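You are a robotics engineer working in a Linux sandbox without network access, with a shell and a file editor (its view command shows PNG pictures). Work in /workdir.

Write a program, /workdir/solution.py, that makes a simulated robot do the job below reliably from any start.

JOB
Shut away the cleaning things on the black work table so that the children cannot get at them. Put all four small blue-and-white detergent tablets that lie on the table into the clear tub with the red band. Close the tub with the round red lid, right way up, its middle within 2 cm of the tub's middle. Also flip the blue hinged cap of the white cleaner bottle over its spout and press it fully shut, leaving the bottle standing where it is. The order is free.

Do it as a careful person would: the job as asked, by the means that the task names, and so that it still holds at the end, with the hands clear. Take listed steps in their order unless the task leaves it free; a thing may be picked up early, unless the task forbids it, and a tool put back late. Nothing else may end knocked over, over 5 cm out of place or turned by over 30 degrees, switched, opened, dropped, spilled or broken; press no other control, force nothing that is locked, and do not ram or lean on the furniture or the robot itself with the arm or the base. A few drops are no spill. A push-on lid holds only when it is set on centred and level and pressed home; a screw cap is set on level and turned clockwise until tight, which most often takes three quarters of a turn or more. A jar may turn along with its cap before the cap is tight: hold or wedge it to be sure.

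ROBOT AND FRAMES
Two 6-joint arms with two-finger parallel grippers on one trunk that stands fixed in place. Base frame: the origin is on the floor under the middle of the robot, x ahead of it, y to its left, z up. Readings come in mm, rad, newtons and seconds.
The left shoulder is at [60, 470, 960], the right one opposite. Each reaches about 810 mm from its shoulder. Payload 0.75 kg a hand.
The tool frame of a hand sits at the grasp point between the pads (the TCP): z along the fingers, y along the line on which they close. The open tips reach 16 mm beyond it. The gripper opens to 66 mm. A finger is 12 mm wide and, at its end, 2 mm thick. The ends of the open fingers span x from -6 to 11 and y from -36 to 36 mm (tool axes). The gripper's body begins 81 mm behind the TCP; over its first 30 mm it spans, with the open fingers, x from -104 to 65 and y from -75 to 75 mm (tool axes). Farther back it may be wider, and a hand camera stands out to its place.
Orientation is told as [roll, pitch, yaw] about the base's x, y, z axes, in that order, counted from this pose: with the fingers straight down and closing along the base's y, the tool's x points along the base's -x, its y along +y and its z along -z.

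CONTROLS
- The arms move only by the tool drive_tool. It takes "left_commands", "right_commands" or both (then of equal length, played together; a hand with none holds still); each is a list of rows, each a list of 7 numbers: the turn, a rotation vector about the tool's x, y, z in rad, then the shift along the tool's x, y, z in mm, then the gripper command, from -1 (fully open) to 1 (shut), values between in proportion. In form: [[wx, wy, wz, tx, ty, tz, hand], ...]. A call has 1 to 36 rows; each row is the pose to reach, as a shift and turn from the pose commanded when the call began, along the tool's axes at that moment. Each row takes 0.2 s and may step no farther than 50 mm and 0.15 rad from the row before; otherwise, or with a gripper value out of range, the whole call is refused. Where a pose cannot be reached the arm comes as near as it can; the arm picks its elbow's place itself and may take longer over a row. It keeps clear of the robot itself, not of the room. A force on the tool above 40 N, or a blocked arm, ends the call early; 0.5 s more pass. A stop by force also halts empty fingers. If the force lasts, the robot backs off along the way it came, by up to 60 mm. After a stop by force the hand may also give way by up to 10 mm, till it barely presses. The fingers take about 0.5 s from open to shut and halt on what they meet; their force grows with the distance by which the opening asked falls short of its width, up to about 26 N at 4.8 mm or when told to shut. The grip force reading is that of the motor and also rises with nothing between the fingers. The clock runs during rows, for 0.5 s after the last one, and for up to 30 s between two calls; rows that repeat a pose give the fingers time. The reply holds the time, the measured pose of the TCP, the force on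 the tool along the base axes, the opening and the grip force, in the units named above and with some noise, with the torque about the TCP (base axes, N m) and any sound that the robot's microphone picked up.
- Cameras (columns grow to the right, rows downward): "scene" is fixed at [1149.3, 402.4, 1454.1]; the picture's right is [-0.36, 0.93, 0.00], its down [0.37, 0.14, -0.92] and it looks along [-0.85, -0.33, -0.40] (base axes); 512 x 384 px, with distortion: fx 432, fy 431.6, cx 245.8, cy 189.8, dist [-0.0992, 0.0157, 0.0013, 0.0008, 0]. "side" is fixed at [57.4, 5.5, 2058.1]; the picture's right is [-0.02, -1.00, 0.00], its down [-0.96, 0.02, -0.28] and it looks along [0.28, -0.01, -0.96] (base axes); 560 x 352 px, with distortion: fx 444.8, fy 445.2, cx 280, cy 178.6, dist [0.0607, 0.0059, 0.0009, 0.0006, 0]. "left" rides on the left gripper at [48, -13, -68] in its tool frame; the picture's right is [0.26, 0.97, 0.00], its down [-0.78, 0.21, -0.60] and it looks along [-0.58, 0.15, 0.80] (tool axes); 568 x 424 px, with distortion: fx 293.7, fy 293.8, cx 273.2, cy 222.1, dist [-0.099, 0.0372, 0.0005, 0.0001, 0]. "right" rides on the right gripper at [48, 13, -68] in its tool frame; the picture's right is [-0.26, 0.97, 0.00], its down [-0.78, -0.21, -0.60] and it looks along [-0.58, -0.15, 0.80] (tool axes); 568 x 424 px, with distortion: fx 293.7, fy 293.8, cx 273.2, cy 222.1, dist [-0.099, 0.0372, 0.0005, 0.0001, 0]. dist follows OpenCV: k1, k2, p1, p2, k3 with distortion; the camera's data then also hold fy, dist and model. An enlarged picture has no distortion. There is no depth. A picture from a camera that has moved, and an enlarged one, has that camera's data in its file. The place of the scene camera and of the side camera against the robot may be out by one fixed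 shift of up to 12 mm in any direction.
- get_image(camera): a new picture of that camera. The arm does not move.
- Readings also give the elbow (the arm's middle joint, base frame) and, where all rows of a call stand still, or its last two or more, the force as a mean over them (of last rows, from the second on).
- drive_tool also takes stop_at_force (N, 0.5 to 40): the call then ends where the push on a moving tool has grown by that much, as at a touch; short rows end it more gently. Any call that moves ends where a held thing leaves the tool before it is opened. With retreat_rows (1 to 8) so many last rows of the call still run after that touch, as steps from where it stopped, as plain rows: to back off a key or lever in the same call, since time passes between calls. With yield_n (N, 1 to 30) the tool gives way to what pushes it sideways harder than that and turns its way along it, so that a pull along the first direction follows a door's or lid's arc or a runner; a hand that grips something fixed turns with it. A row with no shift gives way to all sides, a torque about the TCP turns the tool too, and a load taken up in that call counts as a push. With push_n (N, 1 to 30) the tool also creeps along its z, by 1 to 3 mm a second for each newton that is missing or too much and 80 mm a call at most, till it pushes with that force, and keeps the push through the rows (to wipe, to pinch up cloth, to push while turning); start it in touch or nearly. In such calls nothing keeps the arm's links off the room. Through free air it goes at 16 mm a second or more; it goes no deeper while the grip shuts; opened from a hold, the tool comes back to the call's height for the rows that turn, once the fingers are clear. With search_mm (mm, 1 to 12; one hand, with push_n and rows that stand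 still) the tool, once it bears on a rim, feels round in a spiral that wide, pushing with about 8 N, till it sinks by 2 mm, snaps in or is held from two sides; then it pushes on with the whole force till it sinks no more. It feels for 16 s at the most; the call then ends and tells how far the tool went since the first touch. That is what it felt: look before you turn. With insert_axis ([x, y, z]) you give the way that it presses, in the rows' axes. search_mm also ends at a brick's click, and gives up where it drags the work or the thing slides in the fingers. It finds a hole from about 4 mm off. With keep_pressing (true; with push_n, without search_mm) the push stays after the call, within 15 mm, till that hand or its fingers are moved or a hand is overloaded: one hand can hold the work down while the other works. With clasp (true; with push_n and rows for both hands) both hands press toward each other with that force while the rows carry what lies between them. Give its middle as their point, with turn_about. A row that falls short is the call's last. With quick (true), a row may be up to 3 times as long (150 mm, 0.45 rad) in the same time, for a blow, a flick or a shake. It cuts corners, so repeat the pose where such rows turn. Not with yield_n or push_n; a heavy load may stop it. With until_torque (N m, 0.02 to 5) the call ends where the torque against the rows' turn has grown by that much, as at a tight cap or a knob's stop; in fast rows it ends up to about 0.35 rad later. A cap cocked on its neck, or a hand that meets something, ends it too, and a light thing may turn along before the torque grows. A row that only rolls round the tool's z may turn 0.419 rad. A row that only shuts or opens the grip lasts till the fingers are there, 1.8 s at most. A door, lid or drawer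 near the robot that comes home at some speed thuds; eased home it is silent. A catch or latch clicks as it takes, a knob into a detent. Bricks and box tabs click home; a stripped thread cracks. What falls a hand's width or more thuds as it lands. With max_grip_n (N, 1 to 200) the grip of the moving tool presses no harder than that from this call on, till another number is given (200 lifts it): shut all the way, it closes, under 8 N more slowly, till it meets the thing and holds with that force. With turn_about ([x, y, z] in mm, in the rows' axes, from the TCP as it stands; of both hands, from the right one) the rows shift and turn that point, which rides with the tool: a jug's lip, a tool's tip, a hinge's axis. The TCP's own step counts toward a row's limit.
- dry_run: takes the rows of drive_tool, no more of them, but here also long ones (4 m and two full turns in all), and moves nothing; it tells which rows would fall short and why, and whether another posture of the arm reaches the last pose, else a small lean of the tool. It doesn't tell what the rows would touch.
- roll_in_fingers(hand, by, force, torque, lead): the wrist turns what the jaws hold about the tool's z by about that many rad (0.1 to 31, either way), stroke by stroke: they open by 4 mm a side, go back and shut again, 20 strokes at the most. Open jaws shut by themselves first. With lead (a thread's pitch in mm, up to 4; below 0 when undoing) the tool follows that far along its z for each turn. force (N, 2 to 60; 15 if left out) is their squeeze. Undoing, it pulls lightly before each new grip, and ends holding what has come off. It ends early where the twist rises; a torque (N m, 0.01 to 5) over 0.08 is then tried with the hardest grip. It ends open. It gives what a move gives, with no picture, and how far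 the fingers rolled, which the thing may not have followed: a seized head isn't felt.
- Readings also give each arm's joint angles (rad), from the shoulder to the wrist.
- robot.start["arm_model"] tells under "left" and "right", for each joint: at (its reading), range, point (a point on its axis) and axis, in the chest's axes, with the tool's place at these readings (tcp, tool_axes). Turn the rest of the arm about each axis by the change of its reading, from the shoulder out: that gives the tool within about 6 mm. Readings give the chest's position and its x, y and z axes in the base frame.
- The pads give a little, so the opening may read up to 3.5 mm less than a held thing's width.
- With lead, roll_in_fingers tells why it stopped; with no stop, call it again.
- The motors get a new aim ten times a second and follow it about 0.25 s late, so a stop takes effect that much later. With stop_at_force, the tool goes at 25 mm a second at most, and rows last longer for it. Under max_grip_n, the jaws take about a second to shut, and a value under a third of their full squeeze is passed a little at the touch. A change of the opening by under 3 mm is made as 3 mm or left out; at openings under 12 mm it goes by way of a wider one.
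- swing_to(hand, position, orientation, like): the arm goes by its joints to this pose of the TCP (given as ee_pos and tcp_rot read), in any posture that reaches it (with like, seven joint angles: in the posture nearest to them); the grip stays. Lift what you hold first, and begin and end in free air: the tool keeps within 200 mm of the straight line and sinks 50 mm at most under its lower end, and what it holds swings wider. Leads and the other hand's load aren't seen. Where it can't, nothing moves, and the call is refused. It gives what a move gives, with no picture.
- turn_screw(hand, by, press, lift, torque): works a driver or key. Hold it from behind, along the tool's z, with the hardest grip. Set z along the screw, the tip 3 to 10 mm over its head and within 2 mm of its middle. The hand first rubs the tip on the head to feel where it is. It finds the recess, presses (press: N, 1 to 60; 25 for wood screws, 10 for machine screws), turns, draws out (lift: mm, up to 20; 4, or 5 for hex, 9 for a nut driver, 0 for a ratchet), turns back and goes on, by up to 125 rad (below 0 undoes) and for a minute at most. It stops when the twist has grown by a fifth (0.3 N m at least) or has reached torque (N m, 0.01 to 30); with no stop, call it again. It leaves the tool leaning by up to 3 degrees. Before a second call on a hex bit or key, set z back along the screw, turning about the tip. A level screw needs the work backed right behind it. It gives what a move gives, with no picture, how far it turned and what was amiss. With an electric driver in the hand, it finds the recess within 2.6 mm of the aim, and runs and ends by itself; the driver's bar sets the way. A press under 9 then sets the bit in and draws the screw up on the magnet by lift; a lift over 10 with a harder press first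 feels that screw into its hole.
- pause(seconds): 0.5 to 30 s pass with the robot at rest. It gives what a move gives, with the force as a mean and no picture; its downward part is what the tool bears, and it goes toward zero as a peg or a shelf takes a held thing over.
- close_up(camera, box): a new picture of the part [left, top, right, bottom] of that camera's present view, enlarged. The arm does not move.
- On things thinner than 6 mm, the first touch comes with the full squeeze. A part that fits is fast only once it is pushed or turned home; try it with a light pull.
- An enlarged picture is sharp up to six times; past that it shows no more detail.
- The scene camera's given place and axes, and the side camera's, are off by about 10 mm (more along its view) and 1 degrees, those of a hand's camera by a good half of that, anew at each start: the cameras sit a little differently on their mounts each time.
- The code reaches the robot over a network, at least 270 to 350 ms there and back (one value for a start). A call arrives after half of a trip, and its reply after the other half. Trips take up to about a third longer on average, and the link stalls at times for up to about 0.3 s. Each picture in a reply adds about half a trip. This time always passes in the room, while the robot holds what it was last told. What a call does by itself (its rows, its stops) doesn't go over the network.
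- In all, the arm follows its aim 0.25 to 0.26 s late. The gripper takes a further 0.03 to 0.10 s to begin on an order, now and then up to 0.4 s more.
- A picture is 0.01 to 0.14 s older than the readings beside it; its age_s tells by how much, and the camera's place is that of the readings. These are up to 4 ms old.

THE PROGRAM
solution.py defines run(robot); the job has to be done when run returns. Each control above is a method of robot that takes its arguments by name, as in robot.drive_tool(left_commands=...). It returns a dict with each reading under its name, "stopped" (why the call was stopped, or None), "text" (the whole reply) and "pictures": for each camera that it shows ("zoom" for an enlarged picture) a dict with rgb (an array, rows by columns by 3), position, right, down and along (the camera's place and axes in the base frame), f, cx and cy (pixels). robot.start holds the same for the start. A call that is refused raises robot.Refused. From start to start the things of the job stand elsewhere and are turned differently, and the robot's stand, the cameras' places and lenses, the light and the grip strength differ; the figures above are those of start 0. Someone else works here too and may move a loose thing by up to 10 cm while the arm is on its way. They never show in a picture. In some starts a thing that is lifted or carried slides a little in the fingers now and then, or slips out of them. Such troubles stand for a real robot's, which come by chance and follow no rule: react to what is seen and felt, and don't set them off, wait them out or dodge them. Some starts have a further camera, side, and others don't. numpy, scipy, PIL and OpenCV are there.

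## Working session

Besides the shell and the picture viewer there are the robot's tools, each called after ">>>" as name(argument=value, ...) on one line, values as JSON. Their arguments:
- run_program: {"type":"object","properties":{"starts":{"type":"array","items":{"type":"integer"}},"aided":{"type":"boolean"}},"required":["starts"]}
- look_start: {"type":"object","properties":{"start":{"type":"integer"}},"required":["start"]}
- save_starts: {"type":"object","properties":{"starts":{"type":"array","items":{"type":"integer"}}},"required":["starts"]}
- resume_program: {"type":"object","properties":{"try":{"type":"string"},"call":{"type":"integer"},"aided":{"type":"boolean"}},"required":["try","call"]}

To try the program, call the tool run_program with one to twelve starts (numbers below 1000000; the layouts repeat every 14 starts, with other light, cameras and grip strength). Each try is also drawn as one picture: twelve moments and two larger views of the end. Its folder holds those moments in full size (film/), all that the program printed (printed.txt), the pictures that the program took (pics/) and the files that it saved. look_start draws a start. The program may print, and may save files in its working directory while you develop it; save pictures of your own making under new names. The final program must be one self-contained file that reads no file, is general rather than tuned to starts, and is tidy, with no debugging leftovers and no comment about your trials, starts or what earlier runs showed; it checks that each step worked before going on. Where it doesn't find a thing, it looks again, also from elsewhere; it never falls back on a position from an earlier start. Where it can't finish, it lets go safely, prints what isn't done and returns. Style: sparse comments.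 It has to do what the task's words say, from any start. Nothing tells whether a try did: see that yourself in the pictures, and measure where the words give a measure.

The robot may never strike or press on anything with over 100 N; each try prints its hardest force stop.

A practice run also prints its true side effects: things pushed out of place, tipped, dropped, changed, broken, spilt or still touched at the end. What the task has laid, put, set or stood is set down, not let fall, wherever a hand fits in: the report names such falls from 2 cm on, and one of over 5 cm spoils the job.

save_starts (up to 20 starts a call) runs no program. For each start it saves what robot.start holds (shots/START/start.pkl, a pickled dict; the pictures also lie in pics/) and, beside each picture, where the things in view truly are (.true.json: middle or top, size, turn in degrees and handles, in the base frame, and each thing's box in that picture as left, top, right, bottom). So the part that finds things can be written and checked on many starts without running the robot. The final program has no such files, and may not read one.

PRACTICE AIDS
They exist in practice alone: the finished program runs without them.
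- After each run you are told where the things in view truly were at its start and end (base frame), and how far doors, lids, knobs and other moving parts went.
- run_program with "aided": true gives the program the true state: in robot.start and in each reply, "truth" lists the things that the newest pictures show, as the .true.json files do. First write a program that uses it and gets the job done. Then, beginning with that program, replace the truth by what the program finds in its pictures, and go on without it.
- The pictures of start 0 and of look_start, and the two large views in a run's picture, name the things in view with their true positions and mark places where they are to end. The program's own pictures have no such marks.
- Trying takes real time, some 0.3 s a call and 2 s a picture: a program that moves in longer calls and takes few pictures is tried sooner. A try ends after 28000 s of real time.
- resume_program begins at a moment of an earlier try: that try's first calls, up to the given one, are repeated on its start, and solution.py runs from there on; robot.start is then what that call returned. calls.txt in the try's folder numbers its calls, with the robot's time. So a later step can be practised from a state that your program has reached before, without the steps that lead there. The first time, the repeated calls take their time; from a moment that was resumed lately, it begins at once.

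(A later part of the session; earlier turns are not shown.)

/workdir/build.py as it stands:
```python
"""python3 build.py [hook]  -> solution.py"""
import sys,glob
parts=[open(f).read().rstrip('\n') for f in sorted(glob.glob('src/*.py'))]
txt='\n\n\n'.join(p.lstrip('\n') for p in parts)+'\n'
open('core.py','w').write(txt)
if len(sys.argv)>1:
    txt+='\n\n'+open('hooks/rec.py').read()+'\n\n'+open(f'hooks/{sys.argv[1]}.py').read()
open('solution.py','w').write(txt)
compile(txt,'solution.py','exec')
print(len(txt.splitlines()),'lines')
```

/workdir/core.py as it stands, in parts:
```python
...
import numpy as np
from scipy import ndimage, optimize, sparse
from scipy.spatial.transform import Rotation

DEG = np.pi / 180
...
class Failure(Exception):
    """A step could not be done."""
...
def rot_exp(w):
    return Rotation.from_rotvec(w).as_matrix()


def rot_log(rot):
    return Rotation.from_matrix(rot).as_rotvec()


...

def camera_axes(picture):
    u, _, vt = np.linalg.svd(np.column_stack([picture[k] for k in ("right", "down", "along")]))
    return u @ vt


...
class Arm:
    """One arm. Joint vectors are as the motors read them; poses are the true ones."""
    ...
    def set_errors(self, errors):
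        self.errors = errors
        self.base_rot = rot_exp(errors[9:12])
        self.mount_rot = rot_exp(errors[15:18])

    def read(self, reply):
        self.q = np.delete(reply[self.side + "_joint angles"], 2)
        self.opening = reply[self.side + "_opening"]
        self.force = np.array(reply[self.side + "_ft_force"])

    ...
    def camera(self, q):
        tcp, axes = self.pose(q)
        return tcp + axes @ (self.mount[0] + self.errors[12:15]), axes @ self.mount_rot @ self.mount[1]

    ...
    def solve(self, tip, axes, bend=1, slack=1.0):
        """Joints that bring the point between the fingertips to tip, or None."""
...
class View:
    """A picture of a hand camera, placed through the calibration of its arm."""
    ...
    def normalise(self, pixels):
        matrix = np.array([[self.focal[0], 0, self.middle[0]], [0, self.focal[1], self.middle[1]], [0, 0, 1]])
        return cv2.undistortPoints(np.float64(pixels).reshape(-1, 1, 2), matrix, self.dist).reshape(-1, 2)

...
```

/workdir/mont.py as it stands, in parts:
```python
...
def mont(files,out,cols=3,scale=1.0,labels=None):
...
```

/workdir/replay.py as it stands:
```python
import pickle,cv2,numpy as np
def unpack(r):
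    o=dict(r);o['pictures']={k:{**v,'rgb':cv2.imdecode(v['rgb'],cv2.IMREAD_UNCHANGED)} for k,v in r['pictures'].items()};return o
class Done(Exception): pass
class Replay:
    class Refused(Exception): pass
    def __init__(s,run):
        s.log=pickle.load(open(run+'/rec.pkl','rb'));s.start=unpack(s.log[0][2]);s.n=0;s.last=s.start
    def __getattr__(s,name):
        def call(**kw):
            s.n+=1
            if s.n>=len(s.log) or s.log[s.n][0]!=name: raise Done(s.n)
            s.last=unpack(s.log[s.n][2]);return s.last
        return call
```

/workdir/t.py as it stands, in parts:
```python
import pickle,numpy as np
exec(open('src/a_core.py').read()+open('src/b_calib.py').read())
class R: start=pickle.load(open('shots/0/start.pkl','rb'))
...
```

```bash
cd /workdir && ls runs runs/008_start0 && python3 -c "
from mont import mont
import glob
f=sorted(glob.glob('runs/008_start0/pics/0*_left.png'))[1:]+sorted(glob.glob('runs/008_start0/pics/0*_right.png'))[1:]
mont('v/a.png',5,0.6,f)
" || cat mont.py
```

```text
runs:
002_start6
002_start7
003_start5
004_start5
005_start12
005_start6
006_start12
007_start7
008_start0
008_start1

runs/008_start0:
calls.txt
film
film.png
pics
printed.txt
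rec.pkl
solution.py
import sys,cv2,numpy as np
def mont(files,out,cols=3,scale=1.0,labels=None):
    ims=[cv2.imread(f) if isinstance(f,str) else f for f in files]
    ims=[cv2.resize(i,None,fx=scale,fy=scale,interpolation=cv2.INTER_AREA if scale<1 else cv2.INTER_CUBIC) for i in ims]
    h=max(i.shape[0] for i in ims);w=max(i.shape[1] for i in ims)
    rows=(len(ims)+cols-1)//cols
    M=np.zeros((rows*h,cols*w,3),np.uint8)
    for k,i in enumerate(ims):
        M[k//cols*h:k//cols*h+i.shape[0],k%cols*w:k%cols*w+i.shape[1]]=i
        lab=labels[k] if labels else (files[k].split('/')[-1][:-4] if isinstance(files[k],str) else str(k))
        cv2.putText(M,lab,(k%cols*w+4,k//cols*h+16),0,0.5,(0,0,0),3)
        cv2.putText(M,lab,(k%cols*w+4,k//cols*h+16),0,0.5,(0,255,255),1)
    cv2.imwrite(out,M)
if __name__=='__main__':
    mont(sys.argv[4:],sys.argv[1],int(sys.argv[2]),float(sys.argv[3]))[ WARN:0@0.012] global loadsave.cpp:275 findDecoder imread_('a'): can't open/read file: check file path/integrity
[ WARN:0@0.012] global loadsave.cpp:275 findDecoder imread_('p'): can't open/read file: check file path/integrity
[ WARN:0@0.012] global loadsave.cpp:275 findDecoder imread_('n'): can't open/read file: check file path/integrity
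[ WARN:0@0.012] global loadsave.cpp:275 findDecoder imread_('g'): can't open/read file: check file path/integrity
Traceback (most recent call last):
  File "<string>", line 5, in <module>
    mont('v/a.png',5,0.6,f)
    ~~~~^^^^^^^^^^^^^^^^^^^
  File "/workdir/mont.py", line 4, in mont
    ims=[cv2.resize(i,None,fx=scale,fy=scale,interpolation=cv2.INTER_AREA if scale<1 else cv2.INTER_CUBIC) for i in ims]
                                                                             ^^^^^^^
TypeError: '<' not supported between instances of 'list' and 'int'
```

```bash
cd /workdir && python3 mont.py v/a.png 5 0.66 $(ls runs/008_start0/pics/0*_left.png | tail -n +2) $(ls runs/008_start0/pics/0*_right.png | tail -n +2)
```

```text
(no output)
```

View /workdir/v/a.png

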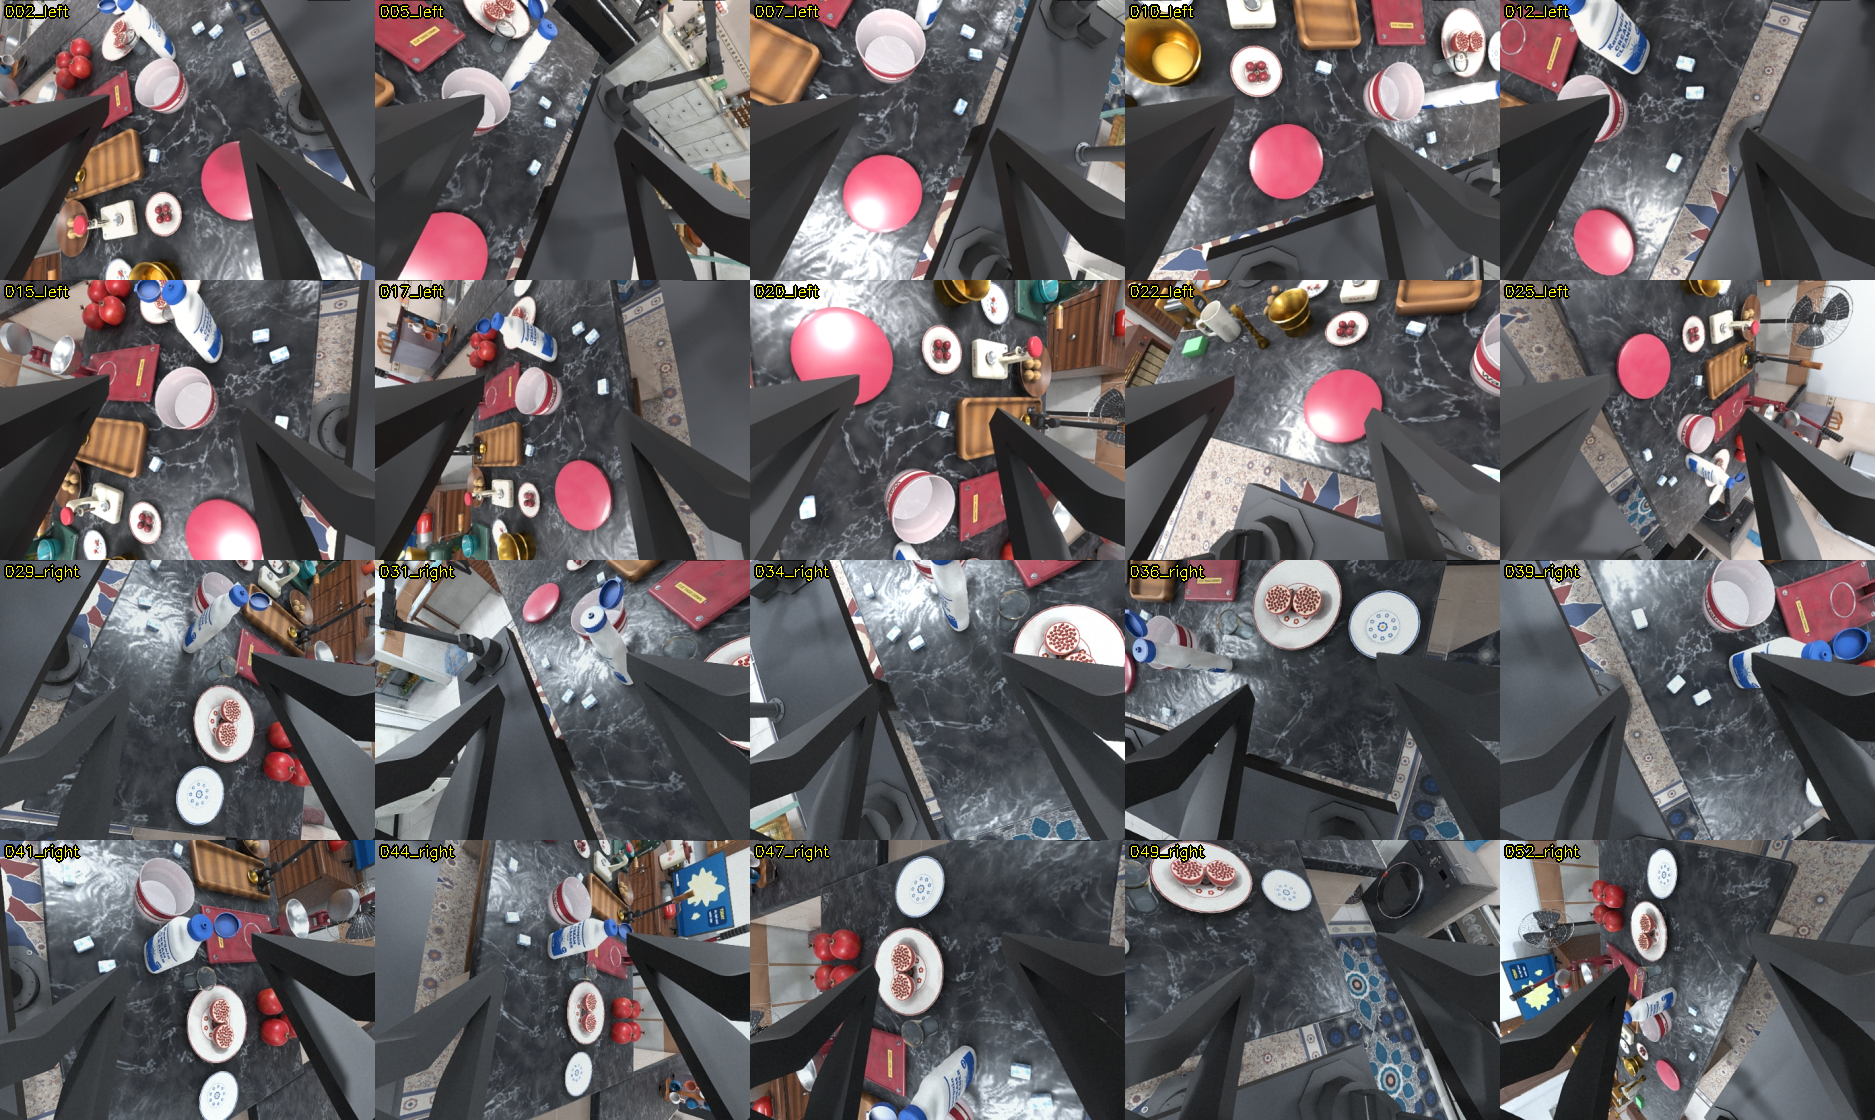

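```bash
cd /workdir && python3 - <<'EOF'
s=open('src/b_calib.py').read()
s+='''

def find_tracks(views):
    """Features seen in three or more views: (track, view, normalised place) of each sighting."""
    sift = cv2.SIFT_create(1500, contrastThreshold=0.015)
    places, marks = [], []
    for view in views:
        gray = np.uint8(255 * (cv2.cvtColor(view.rgb, cv2.COLOR_RGB2GRAY) / 255) ** 0.6)
        keys, mark = sift.detectAndCompute(gray, None)
        places.append(view.normalise([key.pt for key in keys]))
        marks.append(np.sqrt(mark / mark.sum(1, keepdims=True)))
    first = np.cumsum([0] + [len(p) for p in places])
    links = []
    for i, j in itertools.combinations(range(len(views)), 2):
        gap = 2 - 2 * marks[i] @ marks[j].T
        best, second = np.partition(gap, 1, axis=1)[:, :2].T
        a = np.flatnonzero(best < 0.56 * second)
        b = gap[a].argmin(1)
        moved = np.linalg.norm(places[i][a] - places[j][b], axis=1) > 0.01
        a, b = a[moved], b[moved]
        if len(a) < 25:
            continue
        _, fits = cv2.findEssentialMat(places[i][a], places[j][b], np.eye(3), cv2.USAC_MAGSAC, 0.999, 0.0035)
        if fits is not None and np.count_nonzero(fits) >= 20:
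            links.append(np.c_[first[i] + a, first[j] + b][fits.ravel() > 0])
    if not links:
        raise Failure("the hand cameras show too little to calibrate on")
    seen = np.c_[np.repeat(np.arange(len(views)), np.diff(first)), np.vstack(places)]
    seen, same = np.unique(seen, axis=0, return_inverse=True)
    links = same.ravel()[np.vstack(links)]
    graph = sparse.coo_matrix((np.ones(len(links)), links.T), (len(seen), len(seen)))
    track = csgraph.connected_components(graph, directed=False)[1]
    length = np.bincount(track)
    distinct = np.bincount(np.unique(np.c_[track, seen[:, 0]], axis=0)[:, 0].astype(int))
    keep = ((length >= 3) & (length == distinct))[track]
    return np.unique(track[keep], return_inverse=True)[1], seen[keep, 0].astype(int), seen[keep, 1:]


def camera_slopes(arm, views):
    """How the turn and place of each view's camera change with the errors of its arm."""
    errors, slopes = arm.errors, []
    for change in np.diag(0.01 * arm.ERROR_SIZE):
        arm.set_errors(errors + change)
        moved = [arm.camera(view.q) for view in views]
        slopes.append([np.r_[rot_log(axes @ view.axes.T), eye - view.eye] * (view.arm is arm) * 100
                       for view, (eye, axes) in zip(views, moved)])
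    arm.set_errors(errors)
    return np.reshape(slopes, (18, -1)).T


def calibrate(arms, views):
    """Bundle adjustment of the arms' errors. Returns the well-fixed feature points."""
    track, seen_by, place = find_tracks(views)
    count, size = track.max() + 1, 6 * len(views)
    anchor = np.unique(track, return_index=True)[1]
    anchor_eye = np.array([view.eye for view in views])[seen_by[anchor]]
    anchor_axes = np.array([view.axes for view in views])[seen_by[anchor]]
    # A point is a direction from its first view and a nearness, 1 at 400 mm.
    points = np.c_[place[anchor], np.ones(count)]
    play = np.tile(np.repeat([0.05 * DEG, 0.3], 3), len(views))
    state = np.zeros(36 + size)
    rows, columns = np.broadcast_arrays(6 * seen_by[:, None, None] + np.arange(6)[:, None],
                                        3 * track[:, None, None] + np.arange(3))
    for step in range(36):
        if step % 6 == 0:
            slopes = np.hstack([camera_slopes(arm, views) for arm in arms] + [np.diag(play)])
        slack = (state[36:] * play).reshape(-1, 6)
        axes = (rot_exp(slack[:, :3]) @ [view.axes for view in views])[seen_by]
        eyes = (slack[:, 3:] + [view.eye for view in views])[seen_by]
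        rays = np.einsum("nij,nj->ni", anchor_axes, np.c_[points[:, :2], np.ones(count)])
        base = (anchor_eye[track] - eyes) / 400
        ray = rays[track] + points[track, 2:] * base
        local = np.einsum("nji,nj->ni", axes, ray)
        depth = np.maximum(local[:, 2:], 0.05)
        miss = local[:, :2] / depth - place
        by_ray = (axes[:, :, :2] - axes[:, :, 2:] * (local[:, :2] / depth)[:, None]).transpose(0, 2, 1)
        by_ray /= depth[:, None]
        by_view = np.dstack([np.cross(by_ray, ray[:, None]), -by_ray * points[track, 2, None, None] / 400])
        by_point = by_ray @ np.dstack([anchor_axes[track, :, :2], base])
        weight = 1 / (max(0.0017, 0.1 * 0.75 ** step) ** 2 + (miss ** 2).sum(1))[:, None, None]
        view_t, point_t = weight * by_view.transpose(0, 2, 1), weight * by_point.transpose(0, 2, 1)
        spread = np.linalg.inv(sum_by(track, point_t @ by_point, count) + 3 * np.eye(3))
        point_pull = sum_by(track, point_t @ miss[..., None], count)
        cross = view_t @ by_point
        coupled, reduced = (sparse.csr_matrix((m.ravel(), (rows.ravel(), columns.ravel())), (size, 3 * count))
                            for m in (cross, cross @ spread[track]))
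        stiffness = linalg.block_diag(*sum_by(seen_by, view_t @ by_view, len(views))) - reduced @ coupled.T
        pull = sum_by(seen_by, view_t @ miss[..., None], len(views)).ravel() - reduced @ point_pull.ravel()
        change = -np.linalg.solve(slopes.T @ np.asarray(stiffness) @ slopes + np.eye(len(state)),
                                  slopes.T @ pull + state)
        state += change
        points -= (spread @ (point_pull + (coupled.T @ (slopes @ change)).reshape(-1, 3, 1)))[..., 0]
        for arm, errors in zip(arms, state[:36].reshape(2, 18)):
            arm.set_errors(errors * arm.ERROR_SIZE)
        for view in views:
            view.place()
    miss = np.linalg.norm(miss, axis=1)
    if np.median(miss) > 0.003:
        raise Failure("the pictures of the hand cameras do not agree")
    nearness = np.maximum(points[:, 2], 1e-3)
    sure = (sum_by(track, miss > 0.004, count) == 0) & (400 * np.sqrt(spread[:, 2, 2]) < 3 * nearness ** 2)
    return (anchor_eye + 400 * rays / nearness[:, None])[sure]


def level_table(arms, views, points):
    """Turn the arms' frames so that the table top is level; returns its height."""
    eye = min(view.eye[2] for view in views)
    points = points[(points[:, 0] > 200) & (points[:, 0] < 750) & (points[:, 2] < eye - 100)]
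    heights = np.arange(500.0, eye, 2)
    height = heights[(np.abs(points[:, 2] - heights[:, None]) < 4).sum(1).argmax()]
    middle = np.r_[np.median(points[:, :2], axis=0), 0]
    terms, plane = points - middle, np.array([0, 0, height])
    terms[:, 2] = 1
    for band in (6, 4, 3, 2, 1.5, 1.2, 1, 1):
        near = np.abs(terms @ plane - points[:, 2]) < band
        plane = np.linalg.lstsq(terms[near], points[near, 2], rcond=None)[0]
    middle[2] = plane[2]
    turn = rot_exp([-plane[1], plane[0], 0])
    for arm in arms:
        errors = arm.errors.copy()
        errors[6:9] = turn @ (arm.shoulder + errors[6:9] - middle) + middle - arm.shoulder
        errors[9:12] = rot_log(turn @ arm.base_rot)
        arm.set_errors(errors)
    for view in views:
        view.place()
    return plane[2]
'''
open('src/b_calib.py','w').write(s)
s=open('src/a_core.py').read()
s=s.replace("from scipy import ndimage, optimize, sparse\n","from scipy import linalg, ndimage, optimize, sparse\nfrom scipy.sparse import csgraph\n")
s=s.replace('''def camera_axes(picture):''','''def sum_by(index, values, count):
    total = np.zeros((count, *values.shape[1:]))
    np.add.at(total, index, values)
    return total


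def camera_axes(picture):''')
open('src/a_core.py','w').write(s)
EOF
python3 build.py survey
cat > off.py <<'EOF'
"""offline helpers: survey replay"""
import importlib,pickle,os,time,sys
import numpy as np, cv2
import core
from core import *
from replay import *
np.set_printoptions(linewidth=200,suppress=True,precision=2)
def load_survey(run,cache=True):
    R=Replay(run);arms=[Arm(R,s) for s in('left','right')];views=[];truth={}
    for name,kw,r in R.log:
        for t in r.get('truth',[]):
            if any(w in t['name'] for w in('deterg','lid','clean')) or True: truth[(t['name'],tuple(t.get('centre',t.get('top',[]))))]=t
        if name=='drive_tool':
            for a in arms: a.read(r)
        if name=='get_image' and len(views)<20:
            a=arms[kw['camera']=='right'];views.append(View(a,unpack(r)['pictures'][a.side]))
    f=run+'/cal.pkl'
    if cache and os.path.exists(f):
        e,z,pts=pickle.load(open(f,'rb'))
        for a,x in zip(arms,e): a.set_errors(x)
        for v in views: v.place()
    else:
        t=time.time();pts=calibrate(arms,views);z=level_table(arms,views,pts)
        pickle.dump(([a.errors for a in arms],z,pts),open(f,'wb'));print('cal time',round(time.time()-t,1))
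    return arms,views,z,pts,list(truth.values())
if __name__=='__main__':
    for run in sys.argv[1:]:
        arms,views,z,pts,truth=load_survey(run,False)
        print(run,'z',round(z,1),len(pts),(abs(pts[:,2]-z)<1.5).sum())
        for a in arms: e=a.errors;print('  ',e[:6]/DEG,e[6:9],e[9:12]/DEG,e[12:15],e[15:]/DEG)
EOF
python3 off.py runs/008_start0 runs/008_start1
```

```text
416 lines
cal time 4.5
runs/008_start0 z 930.4 671 577
   [-0.24 -0.05  0.08  1.52  0.24  0.99] [ 1.58 -0.97  2.41] [-0.07  0.04  0.04] [-0.89  1.82  2.95] [ 0.16 -0.09 -0.1 ]
   [-0.08 -0.3  -0.42 -0.43  1.05  0.89] [-1.3   1.    1.08] [-0.01  0.49 -0.01] [ 1.7  -3.33 -3.05] [ 0.04 -0.26  0.14]
cal time 4.6
runs/008_start1 z 926.1 640 559
   [ 0.18  0.11  0.22  0.75 -2.24 -0.58] [-2.76 -0.09  0.44] [ 0.05 -0.15 -0.03] [-0.11 -6.79 -3.18] [-0.2  -0.02  0.2 ]
   [-0.12  0.04  0.03 -0.9   1.67  3.79] [ 2.65  0.15 -1.9 ] [-0.17 -0.03 -0.02] [-1.24 -3.43  0.95] [ 0.35 -0.32  0.31]
```

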